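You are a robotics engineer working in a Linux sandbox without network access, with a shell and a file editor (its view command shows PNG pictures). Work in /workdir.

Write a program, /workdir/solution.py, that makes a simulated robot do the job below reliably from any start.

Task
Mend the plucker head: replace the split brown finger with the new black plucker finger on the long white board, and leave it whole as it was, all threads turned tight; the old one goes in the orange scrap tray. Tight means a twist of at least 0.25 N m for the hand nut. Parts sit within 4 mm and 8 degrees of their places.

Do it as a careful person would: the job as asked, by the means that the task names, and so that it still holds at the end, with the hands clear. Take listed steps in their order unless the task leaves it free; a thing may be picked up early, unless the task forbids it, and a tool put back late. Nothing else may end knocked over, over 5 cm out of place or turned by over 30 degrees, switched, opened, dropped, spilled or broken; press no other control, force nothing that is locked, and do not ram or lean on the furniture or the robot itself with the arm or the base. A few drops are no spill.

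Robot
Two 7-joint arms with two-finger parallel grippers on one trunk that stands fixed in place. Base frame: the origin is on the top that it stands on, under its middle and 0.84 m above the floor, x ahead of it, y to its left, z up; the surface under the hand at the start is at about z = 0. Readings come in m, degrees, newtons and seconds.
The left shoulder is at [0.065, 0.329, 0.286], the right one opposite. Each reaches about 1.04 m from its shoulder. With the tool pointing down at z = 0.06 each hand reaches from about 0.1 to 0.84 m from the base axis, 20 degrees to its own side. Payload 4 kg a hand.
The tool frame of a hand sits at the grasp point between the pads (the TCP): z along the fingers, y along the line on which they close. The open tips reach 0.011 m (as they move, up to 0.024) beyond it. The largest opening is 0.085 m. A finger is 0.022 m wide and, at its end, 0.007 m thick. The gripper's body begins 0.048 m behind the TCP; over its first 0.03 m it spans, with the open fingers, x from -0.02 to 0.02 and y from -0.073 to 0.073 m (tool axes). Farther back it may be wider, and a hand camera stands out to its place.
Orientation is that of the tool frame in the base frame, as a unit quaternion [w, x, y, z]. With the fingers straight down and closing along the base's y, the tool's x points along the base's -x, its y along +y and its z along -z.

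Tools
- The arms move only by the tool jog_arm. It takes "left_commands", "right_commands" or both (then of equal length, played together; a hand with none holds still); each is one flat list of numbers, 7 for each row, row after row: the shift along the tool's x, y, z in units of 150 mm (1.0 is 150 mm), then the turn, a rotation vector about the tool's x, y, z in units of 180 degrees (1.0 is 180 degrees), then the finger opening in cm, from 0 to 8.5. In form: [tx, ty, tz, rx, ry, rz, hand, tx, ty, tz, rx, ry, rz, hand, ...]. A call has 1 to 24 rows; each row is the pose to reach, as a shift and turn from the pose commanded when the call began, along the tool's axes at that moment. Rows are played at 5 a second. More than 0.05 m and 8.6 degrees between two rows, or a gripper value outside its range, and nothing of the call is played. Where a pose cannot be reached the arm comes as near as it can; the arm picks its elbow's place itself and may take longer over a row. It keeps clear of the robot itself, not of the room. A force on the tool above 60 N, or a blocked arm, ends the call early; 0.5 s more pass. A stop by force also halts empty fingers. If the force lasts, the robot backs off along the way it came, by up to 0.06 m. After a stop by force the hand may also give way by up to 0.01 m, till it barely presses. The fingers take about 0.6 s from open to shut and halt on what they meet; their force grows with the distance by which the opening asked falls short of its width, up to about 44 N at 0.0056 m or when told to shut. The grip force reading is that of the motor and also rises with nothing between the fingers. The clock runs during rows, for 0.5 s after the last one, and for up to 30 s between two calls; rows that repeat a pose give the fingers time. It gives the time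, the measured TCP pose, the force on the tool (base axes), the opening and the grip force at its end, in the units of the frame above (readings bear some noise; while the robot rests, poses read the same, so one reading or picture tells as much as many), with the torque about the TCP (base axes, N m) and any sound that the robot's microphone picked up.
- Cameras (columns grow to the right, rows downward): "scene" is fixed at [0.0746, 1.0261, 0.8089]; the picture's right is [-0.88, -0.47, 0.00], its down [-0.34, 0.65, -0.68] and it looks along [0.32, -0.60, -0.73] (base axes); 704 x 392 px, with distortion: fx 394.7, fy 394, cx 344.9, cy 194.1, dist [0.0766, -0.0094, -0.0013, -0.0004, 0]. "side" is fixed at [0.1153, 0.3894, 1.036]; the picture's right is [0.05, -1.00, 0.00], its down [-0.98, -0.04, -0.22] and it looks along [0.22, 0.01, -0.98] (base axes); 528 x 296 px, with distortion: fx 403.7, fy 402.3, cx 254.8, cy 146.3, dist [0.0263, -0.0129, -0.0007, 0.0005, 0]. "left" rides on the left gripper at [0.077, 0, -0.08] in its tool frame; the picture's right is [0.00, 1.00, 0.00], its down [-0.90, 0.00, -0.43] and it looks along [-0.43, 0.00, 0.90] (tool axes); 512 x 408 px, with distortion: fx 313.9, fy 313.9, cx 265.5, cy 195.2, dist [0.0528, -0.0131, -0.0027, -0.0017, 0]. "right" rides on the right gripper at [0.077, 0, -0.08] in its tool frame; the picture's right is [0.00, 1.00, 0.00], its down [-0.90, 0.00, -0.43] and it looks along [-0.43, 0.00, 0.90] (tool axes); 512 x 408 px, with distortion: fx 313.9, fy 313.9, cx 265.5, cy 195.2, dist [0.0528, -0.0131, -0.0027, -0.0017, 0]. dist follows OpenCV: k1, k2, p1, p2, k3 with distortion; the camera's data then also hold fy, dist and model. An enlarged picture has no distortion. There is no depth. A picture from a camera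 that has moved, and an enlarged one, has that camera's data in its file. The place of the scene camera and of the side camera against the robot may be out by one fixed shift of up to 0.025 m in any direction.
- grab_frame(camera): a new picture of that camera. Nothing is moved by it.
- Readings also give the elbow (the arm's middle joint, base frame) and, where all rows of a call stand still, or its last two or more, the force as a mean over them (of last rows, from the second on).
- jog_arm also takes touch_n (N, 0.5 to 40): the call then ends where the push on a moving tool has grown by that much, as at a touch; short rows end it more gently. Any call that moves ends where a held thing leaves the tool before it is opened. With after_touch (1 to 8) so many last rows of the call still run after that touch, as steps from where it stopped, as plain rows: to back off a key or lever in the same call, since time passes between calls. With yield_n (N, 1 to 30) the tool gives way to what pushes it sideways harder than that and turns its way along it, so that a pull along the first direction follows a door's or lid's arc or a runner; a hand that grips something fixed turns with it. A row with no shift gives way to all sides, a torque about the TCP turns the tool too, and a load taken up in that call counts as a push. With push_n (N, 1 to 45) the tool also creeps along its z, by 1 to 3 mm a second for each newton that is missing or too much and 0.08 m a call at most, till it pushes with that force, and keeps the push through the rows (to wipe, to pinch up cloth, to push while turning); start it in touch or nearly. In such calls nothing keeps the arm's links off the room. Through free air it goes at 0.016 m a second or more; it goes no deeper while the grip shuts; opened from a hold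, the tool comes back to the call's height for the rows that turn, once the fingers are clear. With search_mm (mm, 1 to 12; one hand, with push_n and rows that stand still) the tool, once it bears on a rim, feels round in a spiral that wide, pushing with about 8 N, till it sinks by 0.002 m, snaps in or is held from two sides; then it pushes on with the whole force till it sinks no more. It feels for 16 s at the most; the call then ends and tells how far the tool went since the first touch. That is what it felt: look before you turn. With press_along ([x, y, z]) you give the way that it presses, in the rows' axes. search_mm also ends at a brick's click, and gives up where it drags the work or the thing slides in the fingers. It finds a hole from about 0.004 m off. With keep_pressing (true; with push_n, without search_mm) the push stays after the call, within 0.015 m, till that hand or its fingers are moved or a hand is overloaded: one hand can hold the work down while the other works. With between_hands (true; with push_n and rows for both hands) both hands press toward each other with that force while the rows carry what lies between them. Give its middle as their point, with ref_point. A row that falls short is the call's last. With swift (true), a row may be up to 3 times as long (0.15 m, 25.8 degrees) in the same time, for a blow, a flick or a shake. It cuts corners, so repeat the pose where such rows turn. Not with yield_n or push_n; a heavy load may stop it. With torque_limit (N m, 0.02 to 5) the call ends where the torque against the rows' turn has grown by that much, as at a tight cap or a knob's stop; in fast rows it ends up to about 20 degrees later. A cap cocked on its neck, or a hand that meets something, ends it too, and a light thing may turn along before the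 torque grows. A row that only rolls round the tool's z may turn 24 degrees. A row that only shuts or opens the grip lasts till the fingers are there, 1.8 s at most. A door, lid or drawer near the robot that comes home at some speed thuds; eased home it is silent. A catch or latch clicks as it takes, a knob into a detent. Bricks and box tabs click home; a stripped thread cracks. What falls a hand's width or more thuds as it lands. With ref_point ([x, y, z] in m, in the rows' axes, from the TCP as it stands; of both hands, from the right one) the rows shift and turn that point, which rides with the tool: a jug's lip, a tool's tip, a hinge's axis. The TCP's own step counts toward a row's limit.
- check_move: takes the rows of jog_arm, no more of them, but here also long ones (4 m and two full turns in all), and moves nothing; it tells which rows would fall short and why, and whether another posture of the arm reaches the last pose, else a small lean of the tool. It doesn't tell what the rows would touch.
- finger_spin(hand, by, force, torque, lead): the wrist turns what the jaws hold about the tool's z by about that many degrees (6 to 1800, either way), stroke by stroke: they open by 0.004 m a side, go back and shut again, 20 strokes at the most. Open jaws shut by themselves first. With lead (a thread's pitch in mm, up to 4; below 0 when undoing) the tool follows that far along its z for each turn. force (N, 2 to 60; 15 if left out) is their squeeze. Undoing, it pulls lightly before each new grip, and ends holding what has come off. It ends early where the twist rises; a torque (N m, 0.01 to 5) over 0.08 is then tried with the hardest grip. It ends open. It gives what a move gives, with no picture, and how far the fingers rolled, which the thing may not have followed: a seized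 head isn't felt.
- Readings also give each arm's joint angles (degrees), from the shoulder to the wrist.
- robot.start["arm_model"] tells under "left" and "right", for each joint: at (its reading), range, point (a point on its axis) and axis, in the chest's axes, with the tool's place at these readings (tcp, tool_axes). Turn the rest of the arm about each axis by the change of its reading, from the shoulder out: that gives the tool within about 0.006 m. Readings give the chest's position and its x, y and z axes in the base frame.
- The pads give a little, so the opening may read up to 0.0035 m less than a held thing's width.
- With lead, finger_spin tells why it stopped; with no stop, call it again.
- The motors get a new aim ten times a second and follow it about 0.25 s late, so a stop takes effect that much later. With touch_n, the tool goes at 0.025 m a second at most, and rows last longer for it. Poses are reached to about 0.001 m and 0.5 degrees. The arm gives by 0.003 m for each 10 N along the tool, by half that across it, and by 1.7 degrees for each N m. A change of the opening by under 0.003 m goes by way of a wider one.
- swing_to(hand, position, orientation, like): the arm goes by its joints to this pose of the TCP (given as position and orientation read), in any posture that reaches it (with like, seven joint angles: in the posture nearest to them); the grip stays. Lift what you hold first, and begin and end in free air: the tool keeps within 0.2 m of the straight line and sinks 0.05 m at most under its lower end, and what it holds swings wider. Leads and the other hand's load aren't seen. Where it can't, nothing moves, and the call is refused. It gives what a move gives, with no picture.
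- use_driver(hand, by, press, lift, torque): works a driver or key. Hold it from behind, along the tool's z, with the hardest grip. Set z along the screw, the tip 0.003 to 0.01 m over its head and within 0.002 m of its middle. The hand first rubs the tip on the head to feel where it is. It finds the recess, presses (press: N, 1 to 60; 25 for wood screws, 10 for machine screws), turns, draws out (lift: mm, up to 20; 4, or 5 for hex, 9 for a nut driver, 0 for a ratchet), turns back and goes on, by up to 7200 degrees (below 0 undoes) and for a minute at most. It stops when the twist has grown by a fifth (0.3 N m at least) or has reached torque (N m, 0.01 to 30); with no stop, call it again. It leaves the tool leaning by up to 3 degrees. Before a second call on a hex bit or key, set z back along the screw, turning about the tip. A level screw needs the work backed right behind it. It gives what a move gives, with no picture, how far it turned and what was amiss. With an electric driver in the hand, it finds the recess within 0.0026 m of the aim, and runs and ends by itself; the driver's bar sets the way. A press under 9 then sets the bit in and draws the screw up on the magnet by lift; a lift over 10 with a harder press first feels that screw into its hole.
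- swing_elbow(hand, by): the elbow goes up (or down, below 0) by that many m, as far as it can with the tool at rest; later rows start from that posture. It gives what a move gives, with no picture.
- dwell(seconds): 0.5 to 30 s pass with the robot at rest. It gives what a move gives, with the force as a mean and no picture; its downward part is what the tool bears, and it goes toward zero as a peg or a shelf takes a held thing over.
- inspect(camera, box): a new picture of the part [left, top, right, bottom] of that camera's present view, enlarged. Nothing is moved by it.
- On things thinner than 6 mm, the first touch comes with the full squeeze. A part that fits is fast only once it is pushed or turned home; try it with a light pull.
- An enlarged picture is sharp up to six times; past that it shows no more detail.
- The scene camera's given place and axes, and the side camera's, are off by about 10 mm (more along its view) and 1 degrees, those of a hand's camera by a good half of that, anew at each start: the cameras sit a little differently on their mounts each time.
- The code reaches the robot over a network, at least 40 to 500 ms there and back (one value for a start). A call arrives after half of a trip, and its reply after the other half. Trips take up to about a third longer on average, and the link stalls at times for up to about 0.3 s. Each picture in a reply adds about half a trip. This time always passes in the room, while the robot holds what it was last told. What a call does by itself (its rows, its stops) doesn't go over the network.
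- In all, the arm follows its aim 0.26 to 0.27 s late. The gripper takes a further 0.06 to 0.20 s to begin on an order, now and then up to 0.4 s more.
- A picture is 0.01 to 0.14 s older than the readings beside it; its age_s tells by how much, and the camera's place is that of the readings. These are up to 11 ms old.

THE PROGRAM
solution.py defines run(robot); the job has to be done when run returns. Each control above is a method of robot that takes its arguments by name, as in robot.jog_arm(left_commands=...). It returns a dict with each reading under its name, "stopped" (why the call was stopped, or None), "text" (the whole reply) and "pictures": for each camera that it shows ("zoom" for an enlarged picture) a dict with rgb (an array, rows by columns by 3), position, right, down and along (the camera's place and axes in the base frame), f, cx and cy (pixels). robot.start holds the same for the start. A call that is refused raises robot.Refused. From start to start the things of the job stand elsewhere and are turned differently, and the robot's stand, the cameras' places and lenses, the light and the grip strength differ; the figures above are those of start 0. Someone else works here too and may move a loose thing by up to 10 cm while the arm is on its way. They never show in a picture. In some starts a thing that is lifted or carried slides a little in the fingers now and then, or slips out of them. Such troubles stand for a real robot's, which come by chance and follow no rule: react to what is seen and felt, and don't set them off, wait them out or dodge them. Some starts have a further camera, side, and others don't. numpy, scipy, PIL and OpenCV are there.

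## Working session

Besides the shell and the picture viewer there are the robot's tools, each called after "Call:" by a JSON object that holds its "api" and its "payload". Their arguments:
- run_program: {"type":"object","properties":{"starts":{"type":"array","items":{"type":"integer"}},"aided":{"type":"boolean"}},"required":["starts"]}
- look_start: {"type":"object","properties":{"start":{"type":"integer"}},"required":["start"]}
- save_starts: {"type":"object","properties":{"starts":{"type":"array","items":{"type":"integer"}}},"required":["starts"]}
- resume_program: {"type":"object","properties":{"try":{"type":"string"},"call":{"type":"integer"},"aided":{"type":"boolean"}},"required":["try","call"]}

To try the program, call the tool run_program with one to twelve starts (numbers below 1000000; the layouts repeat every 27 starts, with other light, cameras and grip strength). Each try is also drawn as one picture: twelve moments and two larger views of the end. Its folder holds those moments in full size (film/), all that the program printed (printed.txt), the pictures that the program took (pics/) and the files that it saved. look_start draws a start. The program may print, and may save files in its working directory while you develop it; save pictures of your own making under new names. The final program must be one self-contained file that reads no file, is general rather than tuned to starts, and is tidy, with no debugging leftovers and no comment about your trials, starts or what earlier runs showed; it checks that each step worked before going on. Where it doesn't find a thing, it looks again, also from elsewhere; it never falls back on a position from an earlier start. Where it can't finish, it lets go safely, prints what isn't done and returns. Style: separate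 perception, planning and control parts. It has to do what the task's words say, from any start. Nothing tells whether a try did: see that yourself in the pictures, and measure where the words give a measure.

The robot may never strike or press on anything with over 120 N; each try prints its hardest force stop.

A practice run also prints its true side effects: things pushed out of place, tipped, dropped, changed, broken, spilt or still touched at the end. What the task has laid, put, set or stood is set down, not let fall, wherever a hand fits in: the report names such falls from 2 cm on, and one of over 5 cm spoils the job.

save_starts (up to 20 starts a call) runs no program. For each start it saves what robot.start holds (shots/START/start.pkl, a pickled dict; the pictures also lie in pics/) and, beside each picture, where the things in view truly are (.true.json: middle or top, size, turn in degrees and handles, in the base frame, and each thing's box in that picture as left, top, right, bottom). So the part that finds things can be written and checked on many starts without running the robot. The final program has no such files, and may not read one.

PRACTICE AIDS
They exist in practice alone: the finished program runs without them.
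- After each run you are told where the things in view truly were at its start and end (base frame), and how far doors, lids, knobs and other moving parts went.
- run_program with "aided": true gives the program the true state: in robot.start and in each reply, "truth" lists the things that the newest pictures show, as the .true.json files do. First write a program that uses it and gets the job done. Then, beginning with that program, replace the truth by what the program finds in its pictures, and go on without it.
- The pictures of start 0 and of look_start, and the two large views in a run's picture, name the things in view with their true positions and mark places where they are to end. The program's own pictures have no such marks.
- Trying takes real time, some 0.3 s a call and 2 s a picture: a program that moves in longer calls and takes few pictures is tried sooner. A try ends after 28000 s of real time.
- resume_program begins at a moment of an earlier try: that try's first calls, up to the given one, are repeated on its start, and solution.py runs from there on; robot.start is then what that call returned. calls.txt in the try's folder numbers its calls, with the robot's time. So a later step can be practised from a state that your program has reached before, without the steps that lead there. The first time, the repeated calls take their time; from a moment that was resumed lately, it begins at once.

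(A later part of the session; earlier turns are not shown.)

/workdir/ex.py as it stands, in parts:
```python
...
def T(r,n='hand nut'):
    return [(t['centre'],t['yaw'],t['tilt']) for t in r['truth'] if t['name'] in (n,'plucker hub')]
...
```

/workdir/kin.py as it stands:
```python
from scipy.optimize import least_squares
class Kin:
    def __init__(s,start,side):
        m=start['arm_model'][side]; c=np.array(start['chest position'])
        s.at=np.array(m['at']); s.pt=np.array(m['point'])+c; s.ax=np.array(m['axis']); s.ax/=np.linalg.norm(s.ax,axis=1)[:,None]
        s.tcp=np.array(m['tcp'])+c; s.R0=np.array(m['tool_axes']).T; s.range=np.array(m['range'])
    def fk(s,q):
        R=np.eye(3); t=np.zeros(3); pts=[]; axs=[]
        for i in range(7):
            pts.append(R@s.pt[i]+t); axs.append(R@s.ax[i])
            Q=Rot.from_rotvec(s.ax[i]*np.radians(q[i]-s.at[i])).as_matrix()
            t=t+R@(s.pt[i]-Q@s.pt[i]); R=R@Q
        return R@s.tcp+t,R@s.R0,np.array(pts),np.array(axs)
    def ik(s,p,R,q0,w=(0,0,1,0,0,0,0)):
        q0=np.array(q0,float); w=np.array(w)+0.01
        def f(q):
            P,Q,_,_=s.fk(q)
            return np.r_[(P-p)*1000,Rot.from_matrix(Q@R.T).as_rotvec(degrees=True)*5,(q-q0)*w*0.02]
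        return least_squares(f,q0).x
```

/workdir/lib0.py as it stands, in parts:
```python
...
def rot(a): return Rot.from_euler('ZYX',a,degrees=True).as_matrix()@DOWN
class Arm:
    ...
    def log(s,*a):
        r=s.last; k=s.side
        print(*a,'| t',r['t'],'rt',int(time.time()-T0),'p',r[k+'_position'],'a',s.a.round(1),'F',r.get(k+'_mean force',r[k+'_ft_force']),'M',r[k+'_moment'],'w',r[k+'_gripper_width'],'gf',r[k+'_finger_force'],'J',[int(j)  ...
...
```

```bash
cd /workdir; cut -c1-420 runs/013_start15/log.txt
```

```text
go [0.3382 0.2609 0.15  ] [152.5   0. ]  | t 327.1 p [0.3366, 0.2634, 0.1512] e [-1.6  2.5  1.2] ea [0.4 0.  0.1] F [-0.1  0.2 -1.3] M [-0.06, 0.01, 0.03] w 0.042 gf 41.7 J [8, 11, -5, 128, 1, 40, 12]  
go [0.37  0.33  0.145] [180.   0.]  | t 328.5 p [0.3681, 0.3314, 0.1468] e [-1.9  1.4  1.8] ea [ 0.3  0.3 -0.1] F [-0.6 -0.4 -0.4] M [-0.01, 0.01, 0.01] w 0.042 gf 41.1 J [2, 13, 2, 125, -1, 40, 1]  
   corr [ 0.1  0.3 -0.8] [ 1.5 -1.1 -1.4]
   corr [ 0.2 -1.5  0.6] [ 1.4 -1.4 -0.8]
   corr [ 0.   0.  -0.8] [ 1.3 -0.2 -1.3]
   corr [ 0.1 -0.1  0.3] [ 1.3 -0.2 -0.6]
   down [ 0.7 -0.2 -8.7]
go [0.301 0.424 0.15 ] [204.8   0. ]  | t 334.2 p [0.2992, 0.4253, 0.151] e [-1.8  1.3  1. ] ea [ 0.2  0.1 -0.1] F [-0.2  0.6  0.1] M [-0.03, -0.01, 0.0] w 0.042 gf 41.4 J [-10, 7, 12, 133, -2, 39, 0]  
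go [0.37  0.33  0.145] [180.   0.]  | t 336.4 p [0.3683, 0.3303, 0.144] e [-1.7  0.3 -1. ] ea [0.  0.1 0. ] F [ 0.3  0.4 -0.3] M [0.05, 0.01, 0.01] w 0.042 gf 42.1 J [1, 14, 2, 125, -1, 40, 1]  
   corr [-0.1  0.3  0.3] [ 1.4 -0.2  0.8]
   corr [-0.1  0.3  0.3] [ 1.4 -0.5  0.6]
   corr [-0.1  0.3  0.3] [ 1.5 -0.7  0.3]
   corr [-0.1  0.3  0.3] [ 1.6 -1.   0.1]
   down [ 0.2  0.4 -8.7]
go [0.3364 0.3988 0.15  ] [182.6   0. ]  | t 342.1 p [0.3348, 0.3994, 0.1506] e [-1.6  0.6  0.6] ea [ 0.1 -0.1 -0.2] F [ 1.2 -0.1 -0.4] M [-0.01, 0.01, 0.01] w 0.042 gf 41.1 J [-9, 10, 6, 128, -1, 40, 13]  
go [0.37  0.33  0.145] [180.   0.]  | t 343.1 p [0.3707, 0.3305, 0.1449] e [ 0.7  0.5 -0.1] ea [ 0.  -0.1 -0.3] F [ 0.1  0.1 -1.3] M [0.0, 0.01, 0.0] w 0.042 gf 41.7 J [1, 14, 2, 124, 0, 40, 0]  
   corr [-1.4  0.8  0.2] [-0.6 -0.4  0.1]
   corr [-0.3 -0.2 -0.2] [ 0.6 -1.  -0.1]
   corr [-0.4 -0.1  1. ] [ 0.8 -0.9  0.1]
   corr [-0.6  0.   0.9] [ 1.1 -0.8 -0.7]
   down [-0.5  0.2 -9. ]
go [0.3561 0.4248 0.15  ] [150.2   0. ]  | t 348.9 p [0.3547, 0.4273, 0.1511] e [-1.4  2.5  1.1] ea [ 0.3  0.1 -0.1] F [-0.2  0.2 -1. ] M [-0.03, 0.0, 0.0] w 0.042 gf 41.8 J [-31, 14, -16, 123, 5, 42, 41]  
go [0.37  0.33  0.145] [180.   0.]  | t 350.4 p [0.3685, 0.3317, 0.1464] e [-1.5  1.7  1.4] ea [0.  0.1 0.1] F [-0.2 -0.1 -0.9] M [-0.01, -0.01, 0.0] w 0.042 gf 41.2 J [1, 14, 2, 125, 0, 40, 1]  
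   corr [ 0.4  0.1 -0.1] [ 1.2 -1.4 -1.1]
   corr [0.3 0.2 0. ] [ 0.9 -1.4 -1. ]
   corr [-0.3 -0.5 -0.4] [ 0.6 -1.6 -1. ]
   corr [-0.4 -0.4  0.8] [ 0.9 -1.2 -0.7]
   down [-0.8  0.1 -9.4]
go [0.3514 0.1901 0.15  ] [193.8   0. ]  | t 356.1 p [0.3498, 0.1898, 0.1509] e [-1.6 -0.3  0.9] ea [ 0.  -0.1 -0. ] F [ 0.4 -0.5 -1.5] M [0.01, 0.01, 0.03] w 0.042 gf 41.6 J [25, 15, 0, 122, 0, 42, -39]  
go [0.37  0.33  0.145] [180.   0.]  | t 357.5 p [0.3665, 0.3311, 0.1462] e [-3.5  1.1  1.2] ea [0.1 0.  0. ] F [-1.   0.  -0.1] M [-0.03, -0.01, 0.03] w 0.042 gf 41.6 J [1, 13, 2, 125, 0, 40, 1]  
   corr [ 0.3  0.  -0.2] [ 2.8 -0.9 -1. ]
   corr [ 0.2  0.  -0.4] [ 2.6 -0.9 -0.8]
   corr [0.2 0.1 0.7] [ 2.4 -0.9 -0.5]
   corr [ 0.1 -0.2 -0.5] [ 2.2 -1.  -1. ]
   down [ 1.   0.  -9.4]
   corr [-0.3  0.1  0.5] [([0.37, 0.33, 0.122], 90.0, 1), ([0.37, 0.33, 0.061], -90.0, 0)]
   corr [-0.2  0.  -1. ] [([0.37, 0.33, 0.12], 90.0, 0), ([0.37, 0.33, 0.061], -90.0, 0)]
   corr [0.3 0.7 0.1] [([0.371, 0.331, 0.122], 90.0, 1), ([0.37, 0.33, 0.061], -90.0, 0)]
   corr [ 0.2 -0.7 -0.2] [([0.371, 0.329, 0.121], 90.0, 0), ([0.37, 0.33, 0.061], -90.0, 0)]
go [0.3712 0.3284 0.1176] [180.   0.] {'touch_n': 3} | t 366.4 p [0.3699, 0.3295, 0.1306] e [0. 0. 0.] ea [ 0.   0.  -0.2] F [-0.3  1.  -0.1] M [-0.01, 0.03, 0.0] w 0.042 gf 42.0 J [2, 16, 2, 126, 0, 37, 1] stopped in row 4 (left hand): the force on the tool changed  stopped in row 4 (left hand): the force on the tool changed by as much as was asked; the commanded pose now lies on the row's line, as far along as th
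[([0.37, 0.33, 0.116], 90.0, 0), ([0.37, 0.33, 0.061], -90.0, 0)]
hand 0 {'push_n': 8, 'search_mm': 4} | t 383.9 p [0.3697, 0.33, 0.1225] e [0. 0. 0.] ea [-0.8 -0.5  0.3] F [ 0.2 -0.   7. ] M [0.1, -0.01, 0.05] w 0.042 gf 41.8 J [0, 17, 1, 126, -1, 36, 2]  
None  [([0.37, 0.33, 0.109], 89.0, 0), ([0.37, 0.33, 0.061], -90.0, 0)]
turn | t 386.9 p [0.3702, 0.3305, 0.1221] e [0. 0. 0.] ea [0. 0. 0.] F [0.8 4.4 5.9] M [0.22, -0.24, 0.04] w 0.042 gf 41.5 J [-17, 19, -21, 125, 11, 36, 78]  
[([0.37, 0.33, 0.109], 0.0, 0), ([0.37, 0.33, 0.061], -90.0, 0)]
turn | t 389.9 p [0.3705, 0.3298, 0.1215] e [0. 0. 0.] ea [0. 0. 0.] F [2.3 3.7 6.2] M [0.17, -0.01, 0.06] w 0.042 gf 41.5 J [-35, 25, -46, 125, 28, 40, 150]  
[([0.37, 0.33, 0.108], -91.0, 0), ([0.37, 0.33, 0.061], -90.0, 0)]
pull | t 391.1 p [0.3706, 0.3298, 0.1215] e [0. 0. 0.] ea [0. 0. 0.] F [-0.5 -0.7  0.5] M [-0.02, 0.0, 0.01] w 0.042 gf 41.7 J [-35, 25, -46, 125, 28, 40, 150] stopped in row 3 (left hand): the force on the tool changed  stopped in row 3 (left hand): the force on the tool changed by as much as was asked; the commanded pose now lies on the row's line, as far along as th
[([0.37, 0.33, 0.108], -91.0, 0), ([0.37, 0.33, 0.061], -90.0, 0)]
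finger_spin {'by': 1800, 'lead': 1.5, 'force': 20, 'torque': 0.4} | t 452.4 p [0.3699, 0.33, 0.1194] e [0. 0. 0.] ea [0. 0. 0.] F [ 0.2 -0.   0.1] M [-0.02, 0.03, -0.02] w 0.0617 gf 0.1 J [-52, 51, -85, 125, 59, 65, 175]  fingers rolled: 780.0 / strokes: 5
None fingers rolled: 780.0 / strokes: 5 [([0.37, 0.33, 0.105], -151.0, 0), ([0.37, 0.33, 0.061], -90.0, 0)]
finger_spin {'by': 1800, 'lead': 1.5, 'force': 20, 'torque': 0.4} | t 512.6 p [0.3699, 0.3303, 0.1166] e [0. 0. 0.] ea [0. 0. 0.] F [ 0.3  0.1 -0.1] M [0.02, -0.01, 0.0] w 0.0617 gf 0.1 J [-52, 53, -86, 125, 60, 66, 175]  fingers rolled: 720.0 / strokes: 5
None fingers rolled: 720.0 / strokes: 5 [([0.37, 0.33, 0.102], -151.0, 0), ([0.37, 0.33, 0.061], -90.0, 0)]
finger_spin {'by': 1800, 'lead': 1.5, 'force': 20, 'torque': 0.4} | t 566.5 p [0.3698, 0.3299, 0.114] e [0. 0. 0.] ea [0. 0. 0.] F [ 0.1 -0.1 -0. ] M [-0.01, -0.03, -0.02] w 0.0622 gf 0.1 J [-45, 34, -62, 125, 42, 46, 110] the twist at the wrist rose to the torque asked for fingers rolled: 500.0 / strokes: 5 / stopped: the twist at the wrist rose to the torque asked for
the twist at the wrist rose to the torque asked for fingers rolled: 500.0 / strokes: 5 / stopped: the twist at the wrist rose to the torque asked for [([0.37, 0.33, 0.1], 58.0, 0), ([0.37, 0.33, 0.061], -90.0, 0)]
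hand 0  | t 568.2 p [0.3698, 0.3299, 0.1138] e [ 0.   0.  -0.2] ea [-0.1 -0.   0.1] F [ 0.2 -0.1  0.2] M [0.04, -0.1, 0.11] w 0.0403 gf 42.2 J [-45, 34, -62, 125, 42, 46, 110]  
tight | t 569.4 p [0.3697, 0.3299, 0.1136] e [0. 0. 0.] ea [0. 0. 0.] F [ 0.5 -0.1  0.9] M [-0.66, -0.24, -0.21] w 0.0403 gf 41.0 J [-45, 34, -63, 125, 43, 46, 111] stopped in row 4 (left hand): the torque grew by the amount  stopped in row 4 (left hand): the torque grew by the amount asked; the commanded pose is now the measured one
[([0.37, 0.33, 0.1], 58.0, 0), ([0.37, 0.33, 0.061], -90.0, 0)]
hand 0  | t 570.6 p [0.3699, 0.3298, 0.1134] e [ 0.2 -0.1 -0.2] ea [0.4 0.1 0. ] F [ 0.3 -0.2  0.4] M [-0.54, -0.38, 0.15] w 0.0403 gf 40.5 J [-45, 34, -63, 125, 43, 46, 111]  
[([0.37, 0.33, 0.1], 58.0, 0), ([0.37, 0.33, 0.061], -90.0, 0)]
hand 5.5  | t 571.8 p [0.3698, 0.3299, 0.1134] e [ 0.1  0.  -0.2] ea [0.5 0.1 0. ] F [ 0.1 -0.  -0.1] M [0.02, 0.0, 0.0] w 0.0548 gf 0.1 J [-45, 34, -63, 125, 43, 46, 111]  
go [0.3698 0.3299 0.15  ] [22.4  0. ]  | t 572.6 p [0.3705, 0.3288, 0.1489] e [ 0.7 -1.1 -1.1] ea [0.4 0.1 0.1] F [ 0.  -0.4 -1. ] M [-0.02, 0.04, 0.02] w 0.0548 gf 0.0 J [-50, 30, -68, 122, 37, 51, 116]  
go [0.32 0.33 0.25] [180.   0.]  | t 577.7 p [0.3199, 0.3296, 0.2499] e [-0.1 -0.4 -0.1] ea [ 0.6 -0.   0.5] F [-0.2  0.4  0.3] M [0.0, 0.02, -0.01] w 0.0548 gf 0.0 J [-48, -1, -45, 119, -1, 62, 3]  
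```

```bash
cd /workdir && cat > tmp/k1.py <<'E'
import pickle,numpy as np,re,glob
exec(open('lib0.py').read()); exec(open('kin.py').read())
np.set_printoptions(suppress=True,precision=3,linewidth=200)
st=pickle.load(open('shots/15/start.pkl','rb'))
K=Kin(st,'left'); print(K.range.T); 
P,R,pts,axs=K.fk(np.zeros(7)); print(pts,axs,P,R)
for s in range(27):
    a=pickle.load(open(f'shots/{s}/start.pkl','rb'))
    print(s,np.array(a['left_position']),np.array(a['left_joint angles']).round(),np.array(a['left_elbow']).round(2),np.array(a['right_position']),np.array(a['right_joint angles']).round().astype(int), list(a['pictures'])[3:])
def sim(q,p0,a0,p1,a1,W=np.ones(7),lam=1e-4):
    q=np.array(q,float); n=int(max(np.abs(np.array(a1)-a0).max()/3,np.linalg.norm(np.array(p1)-p0)/0.01,1))
    for k in range(1,n+1):
        p=np.array(p0)+(np.array(p1)-p0)*k/n; Rt=rot(np.array(a0)+(np.array(a1)-a0)*k/n)
        for it in range(2):
            P,R,pts,axs=K.fk(q)
            J=np.vstack([np.cross(axs,P-pts).T,axs.T])*W
            e=np.r_[p-P,Rot.from_matrix(Rt@R.T).as_rotvec()]
            q+=W*np.degrees(J.T@np.linalg.solve(J@J.T+lam*np.eye(6),e))
    return q
print(sim([-2,18,-2,127,1,33,-1],[.37,.33,.113],[180,0,0],[.37,.33,.117],[420,0,0]).round(),'true 55,46,88,129,-54,62,-175')
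prev=None
for l in open('runs/012_start15/log.txt'):
    m=re.search(r'p (\[.*?\]) e.*J (\[.*?\])',l)
    if not m: continue
    p=eval(m.group(1)); q=eval(m.group(2))
    g=re.match(r'go \[(.*?)\] \[(.*?)\]',l)
    a=[float(v) for v in g.group(2).split()]+[0] if g else (prev[1] if prev and l.startswith(('hand','elbow','swing_e')) else None)
    if g and prev and prev[1] is not None and 'stopped' not in l:
        r=sim(prev[2],prev[0],prev[1],p,a)
        if np.abs(np.array(q)-prev[2]).max()>20: print(np.array(prev[2]),'->',np.array(q),'err',(r-q).round())
    prev=(p,a,q)
E
python3 tmp/k1.py
```

```text
[[-175. -126. -175.    2. -175. -117. -175.]
 [ 175.  126.  175.  145.  175.  117.  175.]]
[[0.06  0.33  0.158]
 [0.06  0.335 0.286]
 [0.06  0.342 0.496]
 [0.06  0.335 0.707]
 [0.06  0.329 0.915]
 [0.06  0.329 1.021]
 [0.06  0.329 1.189]] [[ 0.  0. -1.]
 [ 0.  1.  0.]
 [ 0. -0.  1.]
 [ 0.  1. -0.]
 [-0. -0.  1.]
 [-0.  1. -0.]
 [-0.  0.  1.]] [0.06  0.329 1.331] [[-1.  0. -0.]
 [-0. -1.  0.]
 [-0.  0.  1.]]
0 [0.374 0.395 0.37 ] [ 98. -32.  70.  96.  30.  95. 153.] [0.1  0.54 0.65] [0.369 0.072 0.343] [ 56  27   7  64  -3  89 130] ['side']
1 [0.163 0.657 0.355] [ -88.    5.  -17.   93.    2.   82. -109.] [0.06 0.36 0.71] [0.375 0.035 0.311] [ 49  24   0  75   0  81 131] ['side']
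2 [0.371 0.398 0.366] [ 94. -29.  72.  96.  27.  93. 157.] [0.09 0.52 0.66] [0.373 0.049 0.31 ] [ 51  25   0  73   0  82 130] ['side']
3 [0.341 0.507 0.37 ] [ -19.    2.   14.   93.   -0.   85. -147.] [0.08 0.34 0.7 ] [0.376 0.017 0.292] [ 47  23  -1  80   0  77 132] ['side']
4 [0.354 0.542 0.37 ] [ -17.    6.   22.   88.   -2.   86. -141.] [0.11 0.35 0.71] [0.369 0.071 0.313] [ 53  28   1  69   0  83 128] ['side']
5 [0.364 0.403 0.371] [ 95. -32.  68.  96.  30.  96. 153.] [0.09 0.55 0.64] [0.376 0.015 0.335] [ 48  22   1  74   0  84 133] ['side']
6 [0.344 0.421 0.37 ] [ -30.   -2.  -11.   97.   -0.   85. -162.] [0.04 0.33 0.7 ] [0.372 0.055 0.323] [ 51  26   1  70   0  84 129] ['side']
7 [0.368 0.401 0.37 ] [  77.   11.  106.   96.  -11.   87. -150.] [0.09 0.25 0.7 ] [0.373 0.046 0.299] [ 50  25   0  75   0  80 130] ['side']
8 [0.374 0.395 0.368] [109. -46.  60.  96.  40. 107. 136.] [0.16 0.61 0.58] [0.369 0.073 0.275] [ 52  29   0  74   0  77 127] ['side']
9 [0.331 0.431 0.37 ] [ -31.   -3.   -9.   98.   -0.   85. -159.] [0.04 0.32 0.71] [0.37  0.066 0.24 ] [ 51  29  -1  80   0  71 128] ['side']
10 [0.353 0.463 0.37 ] [ -16.    1.    9.   94.   -0.   85. -155.] [0.06 0.34 0.71] [0.376 0.008 0.32 ] [ 47  21   0  78   0  81 133] ['side']
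11 [0.358 0.515 0.345] [ -10.    5.   24.   94.   -2.   81. -145.] [0.1  0.34 0.71] [0.371 0.061 0.3  ] [ 53  27   3  73  -1  80 130] ['side']
12 [0.377 0.392 0.37 ] [  -1.    1.   10.   94.   -0.   85. -168.] [0.07 0.34 0.71] [0.375 0.03  0.298] [ 49  24   0  78   0  78 132] ['side']
13 [0.377 0.391 0.331] [108. -46.  64. 101.  41. 100. 136.] [0.16 0.61 0.59] [0.376 0.018 0.293] [ 48  23   0  80   0  77 132] ['side']
14 [0.35 0.52 0.37] [ -15.    4.   20.   91.   -2.   85. -145.] [0.09 0.34 0.7 ] [0.37  0.068 0.334] [ 52  27   1  66   0  87 128] ['side']
15 [0.349 0.542 0.37 ] [ -20.    6.   18.   89.   -2.   86. -141.] [0.1  0.35 0.7 ] [0.376 0.012 0.274] [ 47  23   0  84   0  73 133] ['side']
16 [0.359 0.408 0.37 ] [ -17.   -0.   -2.   95.    0.   85. -165.] [0.06 0.33 0.71] [0.374 0.04  0.36 ] [ 52  24   5  66  -2  90 132] ['side']
17 [0.348 0.417 0.37 ] [ -17.   -2.    0.   97.    0.   85. -163.] [0.04 0.33 0.7 ] [0.373 0.049 0.333] [ 52  25   4  70  -2  86 131] ['side']
18 [0.165 0.654 0.358] [ -98.    5.  -28.   92.    2.   83. -110.] [0.05 0.36 0.7 ] [0.375 0.036 0.357] [ 53  24   6  68  -2  89 133] ['side']
19 [0.354 0.517 0.37 ] [ -10.    4.   25.   90.   -2.   85. -145.] [0.09 0.34 0.7 ] [0.376 0.011 0.352] [ 48  21   1  72   0  87 133] ['side']
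20 [0.34  0.424 0.364] [ -20.   -2.   -1.   98.    0.   84. -161.] [0.04 0.33 0.7 ] [0.375 0.025 0.335] [ 49  22   1  73   0  85 132] ['side']
21 [0.366 0.454 0.37 ] [  -1.    2.   22.   93.   -1.   85. -157.] [0.08 0.33 0.71] [0.372 0.056 0.292] [ 52  26   2  75  -1  79 130] ['side']
22 [0.355 0.411 0.288] [-127.  -27.  -79.  107.  -27.   80. -126.] [0.17 0.16 0.66] [0.374 0.042 0.315] [ 52  24   5  74  -2  82 132] ['side']
23 [0.353 0.51  0.363] [  -9.    4.   25.   92.   -2.   84. -146.] [0.09 0.34 0.7 ] [0.375 0.032 0.339] [ 50  23   2  71  -1  86 132] ['side']
24 [0.337 0.426 0.362] [ -27.   -2.   -7.   99.   -0.   84. -160.] [0.04 0.33 0.71] [0.372 0.057 0.266] [ 51  28   0  78   0  74 129] ['side']
25 [0.339 0.527 0.37 ] [ -23.    4.   14.   91.   -1.   85. -144.] [0.08 0.34 0.71] [0.369 0.072 0.316] [ 52  28   0  69   0  84 128] ['side']
26 [0.358 0.515 0.297] [  -5.    7.   31.  102.   -4.   72. -143.] [0.11 0.34 0.7 ] [0.369 0.072 0.355] [ 53  27   1  62   0  91 128] ['side']
[  47.   29.   64.  129.  -38.   45. -197.] true 55,46,88,129,-54,62,-175
[-14  -7 -11 118  -1  68   2] -> [-10  14 -12 124   4  41  -5] err [-0.  1. -0.  0.  1.  0. -0.]
[  58   53  102  126  -53   77 -171] -> [ 28  11  50 129 -12  43  10] err [ 1.  0.  1.  1. -1.  1.  1.]
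[ 28  11  50 129 -12  43  10] -> [ 57  12  28 128  -8  40  10] err [-1.  0. -1.  1. -1.  1.  0.]
[ 57  12  28 128  -8  40  10] -> [ 46  27  16 135 -23  19  23] err [ 1.  1.  0.  1. -1.  0.  1.]
[ 44  30  14 135 -24  16  25] -> [ 57  11  28 128  -8  41  10] err [-0.  1. -0.  1. -0.  0.  0.]
[ 57  11  28 128  -8  41  10] -> [ 33  15  41 125 -15  43  17] err [ 0.  1.  0.  0. -0.  1.  1.]
[  7  13   9 124  -2  42   3] -> [-22  20  25 115 -11  47   9] err [-0.  0.  1.  0. -1.  0.  1.]
[-22  20  25 115 -12  46   9] -> [  5   3   6 125   0  51   0] err [ 1.  1.  1.  1. -1. -0.  1.]
[  5   3   6 125   0  51   0] -> [  0   8   6 135  -1  36  30] err [-1.  1.  0.  0. -1.  0.  1.]
[ -2  17   5 139  -4  22  33] -> [  0   3   6 131   0  44  29] err [-0.  0.  0.  1. -1.  1.  1.]
[  0   3   6 131   0  44  29] -> [-39  36  31  84 -19  64  28] err [-1.  1. -0. -0. -1.  1.  1.]
[-39  38  30  84 -20  62  29] -> [  5  -4   5 124   0  60   0] err [ 1. -0.  1.  0.  1.  0. -0.]
[  2   9   7 132   0  54   1] -> [  0  25   6 139  -4  31   5] err [-1.  0.  0.  1.  0.  0.  1.]
[  0  25   6 139  -4  31   5] -> [  2   6   7 131   0  58   1] err [-0.  0.  0. -0. -1.  1.  1.]
[  3  15   2 120   6  59  17] -> [-23  18  23 113  -9  49   7] err [-1.  1.  0.  1. -0.  0.  0.]
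[-24  19  23 114 -10  47   8] -> [  4  12   4 124  -1  43   1] err [ 0.  1.  1. -0. -1.  0.  1.]
[  3  10   4 123  -1  45   2] -> [ 25  12 -10 127   4  40  -4] err [-1.  0. -1.  1. -0.  0. -0.]
[ 30  29  -5 135  10  15 -10] -> [ 24  12 -11 127   3  41  -4] err [-0. -0. -0.  1.  1. -0. -0.]
[ 24  12 -11 127   3  41  -4] -> [  1  14   3 125  -1  39   1] err [ 1.  1.  1.  1. -0.  0.  1.]
[-32  18 -41 124  17  43  40] -> [-35  -1 -33 119  -1  62   1] err [-2. -1. -2.  0. -0.  0.  1.]
```

```bash
cd /workdir && cat runs/010_start1/printed.txt | head -3 | cut -c1-400; cat > tmp/m2.py <<'E'
import pickle,numpy as np,cv2,sys
o=pickle.load(open(sys.argv[1],'rb')); ims=[]
for a in sys.argv[3:]:
    i=int(a.rstrip('z')); im=(o[i]['zoom'] if a.endswith('z') else o[i]['pic'])['rgb']
    im=cv2.resize(np.ascontiguousarray(im),(512,408)); cv2.putText(im,f"{a} {o[i]['tag']}",(5,15),0,0.5,(255,0,255),1); ims.append(im)
c=int(sys.argv[2])
while len(ims)%c: ims.append(ims[0]*0)
cv2.imwrite('tmp/a.png',np.vstack([np.hstack(ims[i:i+c]) for i in range(0,len(ims),c)])[:,:,::-1])
E
python3 tmp/m2.py runs/012_start15/out.pkl 4 3 3z 5 7 9 10 11 12 12z 14 16 17z 18 18z 29 32
```

```text
swing | t 14.3 rt 9 p [0.3196, 0.4005, 0.2402] a [90.2 -0.2 -0. ] F [-0.5, 0.0, -0.2] M [0.01, 0.01, -0.03] w 0.0854 gf 0.0 J [-41, 0, -25, 119, 0, 60, 105]  
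## survey t 25.6 w 0.0854 ([0.477, 0.182, 0.049], 'tilt', 0, 'yaw', 72.0, 'rel', array([176.4, 145.8, 233. ])) None stops so far: 1
## pre t 27.7 w 0.0411 ([0.477, 0.182, 0.049], 'tilt', 0, 'yaw', 72.0, 'rel', array([-29.8,   2.2,  98.5])) None stops so far: 1
```

View /workdir/tmp/a.png

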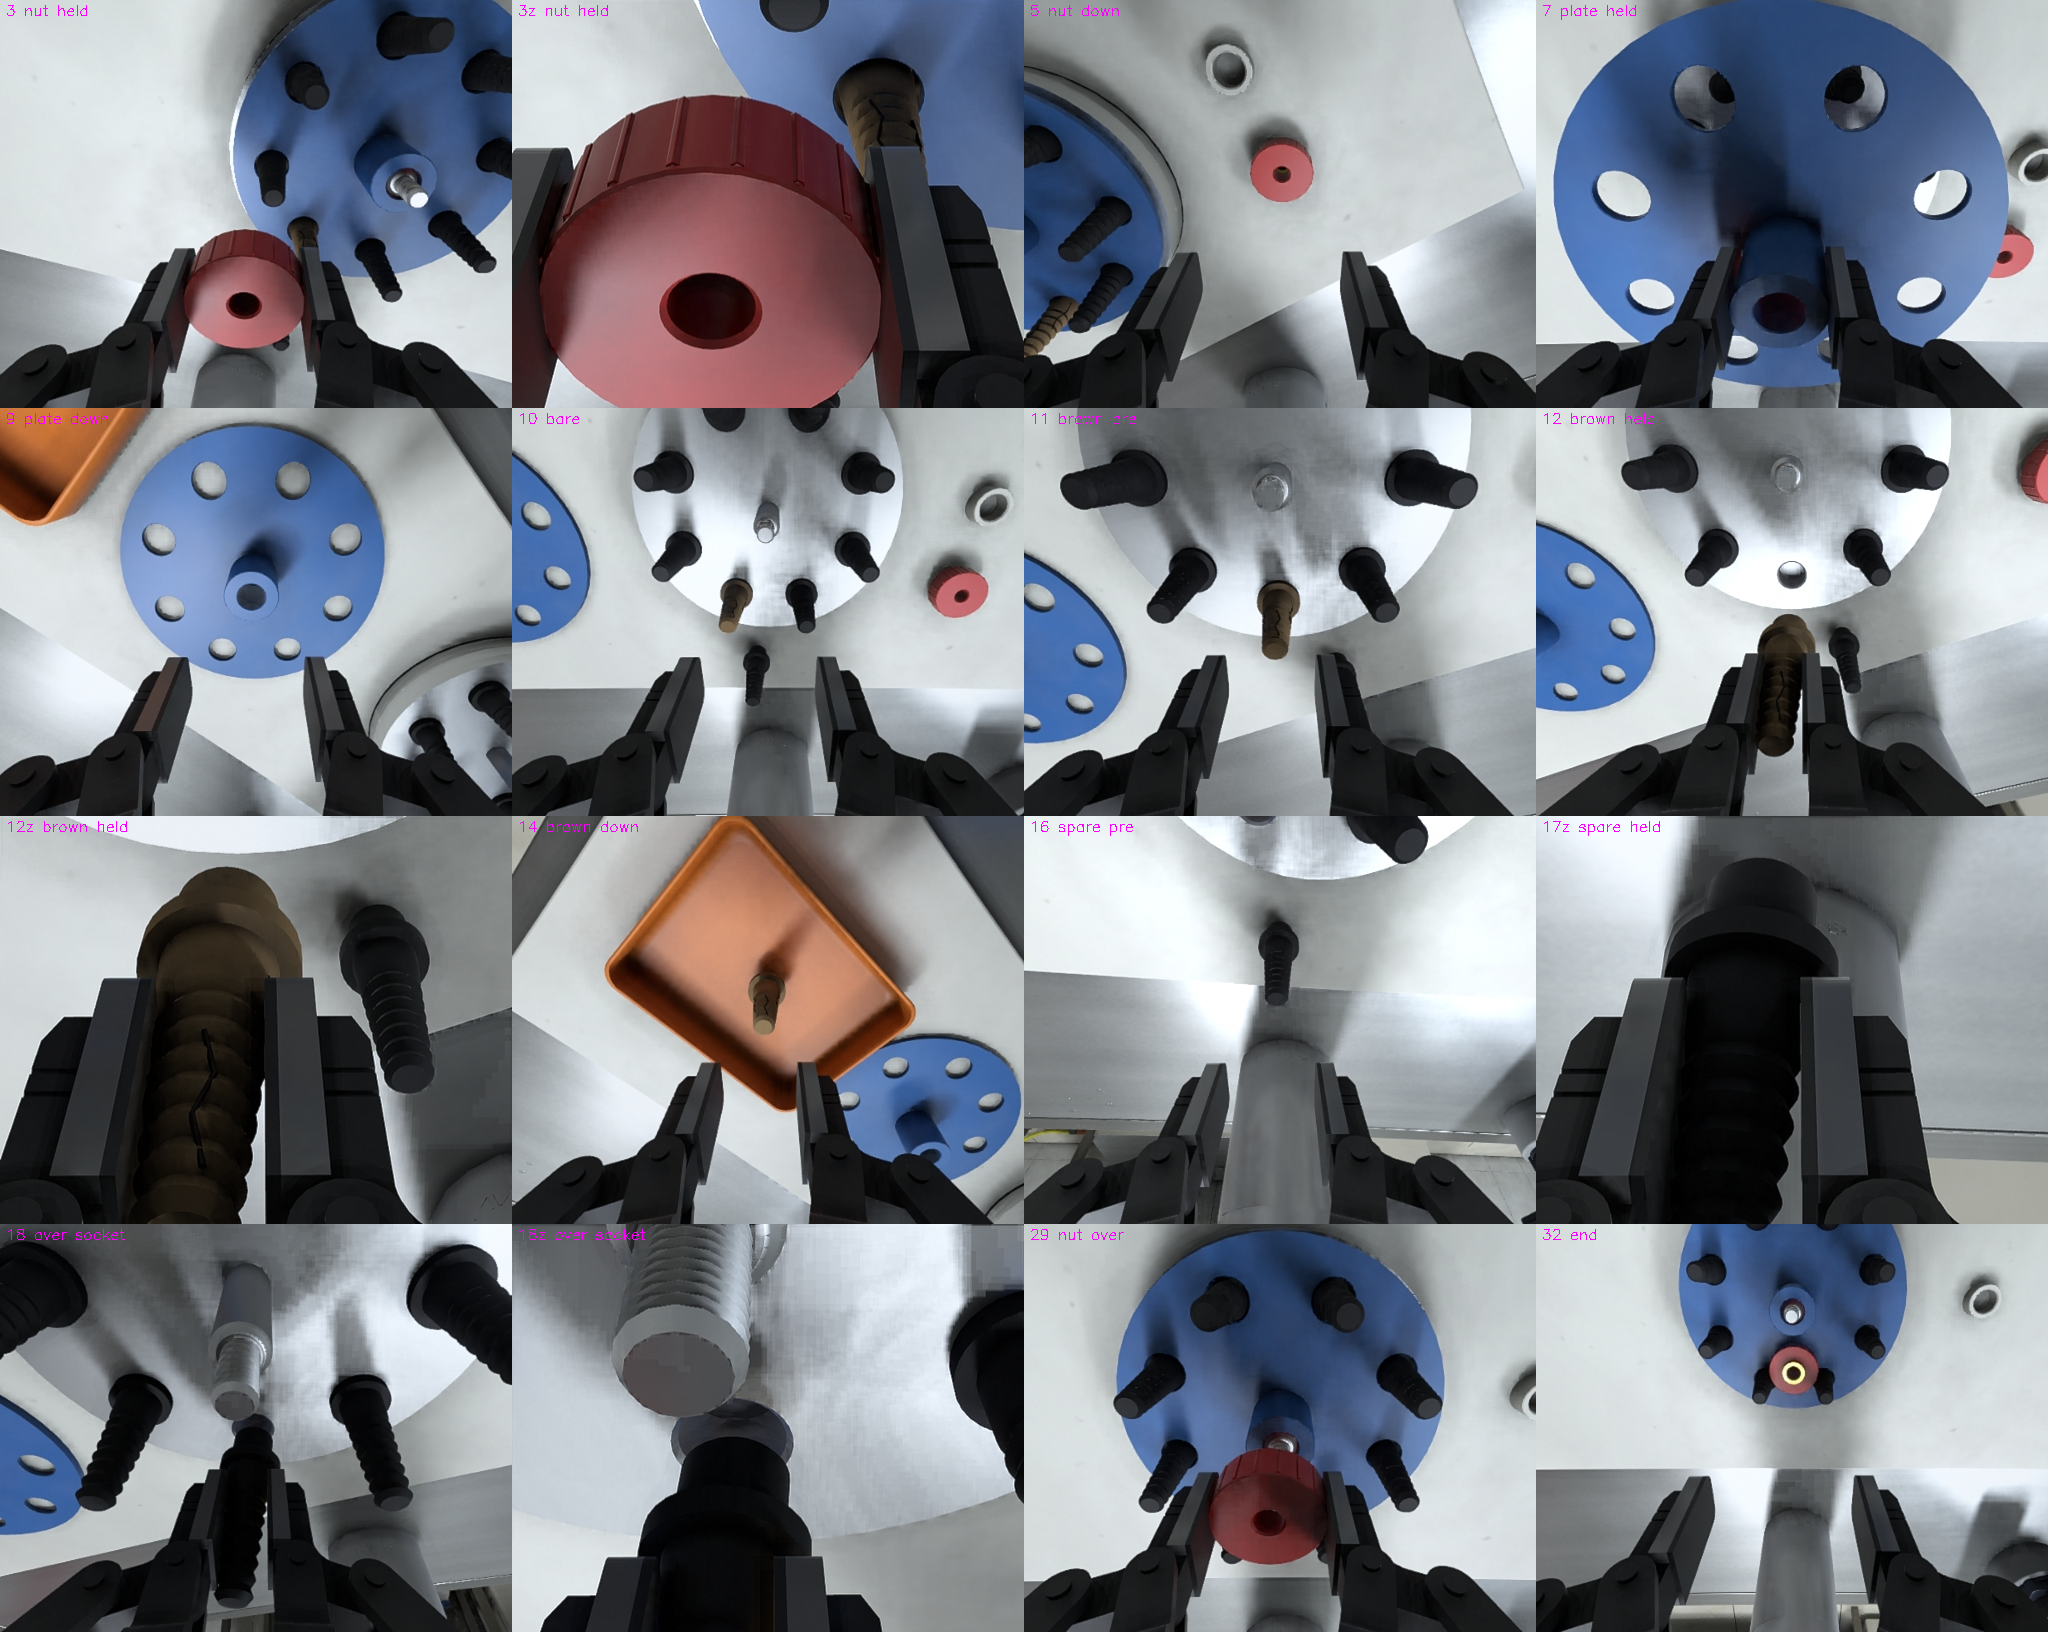

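```bash
cd /workdir && mkdir -p src && cat > tmp/c0.py <<'E'
import pickle,numpy as np,glob
np.set_printoptions(suppress=True,precision=2,linewidth=200)
from scipy.spatial.transform import Rotation as Rot
for f in sorted(glob.glob('runs/010_*/out.pkl'))+['runs/012_start15/out.pkl']:
    o=pickle.load(open(f,'rb')); D=[];A=[]
    for d in o:
        p=d['pic']; D.append((p['position']-(d['p']+d['R']@[0.077,0,-0.08]))*1000)
        M=d['R'].T@np.array([p['right'],p['down'],p['along']]).T; A.append(Rot.from_matrix(M).as_euler('ZYX',degrees=True))
    D=np.array(D); A=np.array(A); print(f,D.mean(0),D.std(0),np.abs(D-D.mean(0)).max(0),A.mean(0),A.std(0),p['f'],p['cx'],p['dist'])
E
python3 tmp/c0.py
```

```text
runs/010_start0/out.pkl [ 0.52 -0.93  0.37] [0.14 0.22 0.24] [0.35 0.4  0.44] [ 89.99  -0.01 -25.53] [0.07 0.13 0.1 ] 313.9 265.5 [ 0.05 -0.01 -0.   -0.    0.  ]
runs/010_start1/out.pkl [ 0.21 -0.92  0.41] [0.15 0.18 0.17] [0.27 0.28 0.4 ] [ 89.99  -0.03 -25.43] [0.05 0.09 0.08] 313.9 265.5 [ 0.05 -0.01 -0.   -0.    0.  ]
runs/010_start13/out.pkl [ 0.14 -0.88  0.41] [0.31 0.33 0.45] [0.63 0.57 1.28] [ 90.02  -0.   -25.42] [0.08 0.07 0.1 ] 313.9 265.5 [ 0.05 -0.01 -0.   -0.    0.  ]
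runs/010_start2/out.pkl [-0.26  0.97  0.43] [0.13 0.31 0.26] [0.35 0.7  0.51] [ 90.     0.05 -25.51] [0.06 0.06 0.09] 313.9 265.5 [ 0.05 -0.01 -0.   -0.    0.  ]
runs/010_start3/out.pkl [1.   0.07 0.26] [0.23 0.34 0.2 ] [0.5  0.59 0.47] [ 89.95   0.02 -25.51] [0.05 0.08 0.06] 313.9 265.5 [ 0.05 -0.01 -0.   -0.    0.  ]
runs/010_start5/out.pkl [-0.73 -0.48  0.34] [0.24 0.2  0.14] [0.39 0.47 0.37] [ 90.05  -0.02 -25.48] [0.07 0.05 0.08] 313.9 265.5 [ 0.05 -0.01 -0.   -0.    0.  ]
runs/010_start7/out.pkl [0.33 0.93 0.49] [0.22 0.25 0.28] [0.44 0.5  0.44] [ 90.03  -0.03 -25.47] [0.08 0.05 0.06] 313.9 265.5 [ 0.05 -0.01 -0.   -0.    0.  ]
runs/010_start9/out.pkl [-0.87 -0.14  0.3 ] [0.35 0.39 0.3 ] [0.7  0.94 0.54] [ 89.99  -0.01 -25.49] [0.13 0.06 0.07] 313.9 265.5 [ 0.05 -0.01 -0.   -0.    0.  ]
runs/012_start15/out.pkl [-0.73 -0.74  0.35] [0.22 0.2  0.19] [0.55 0.42 0.31] [ 90.08  -0.01 -25.53] [0.05 0.05 0.06] 313.9 265.5 [ 0.05 -0.01 -0.   -0.    0.  ]
```

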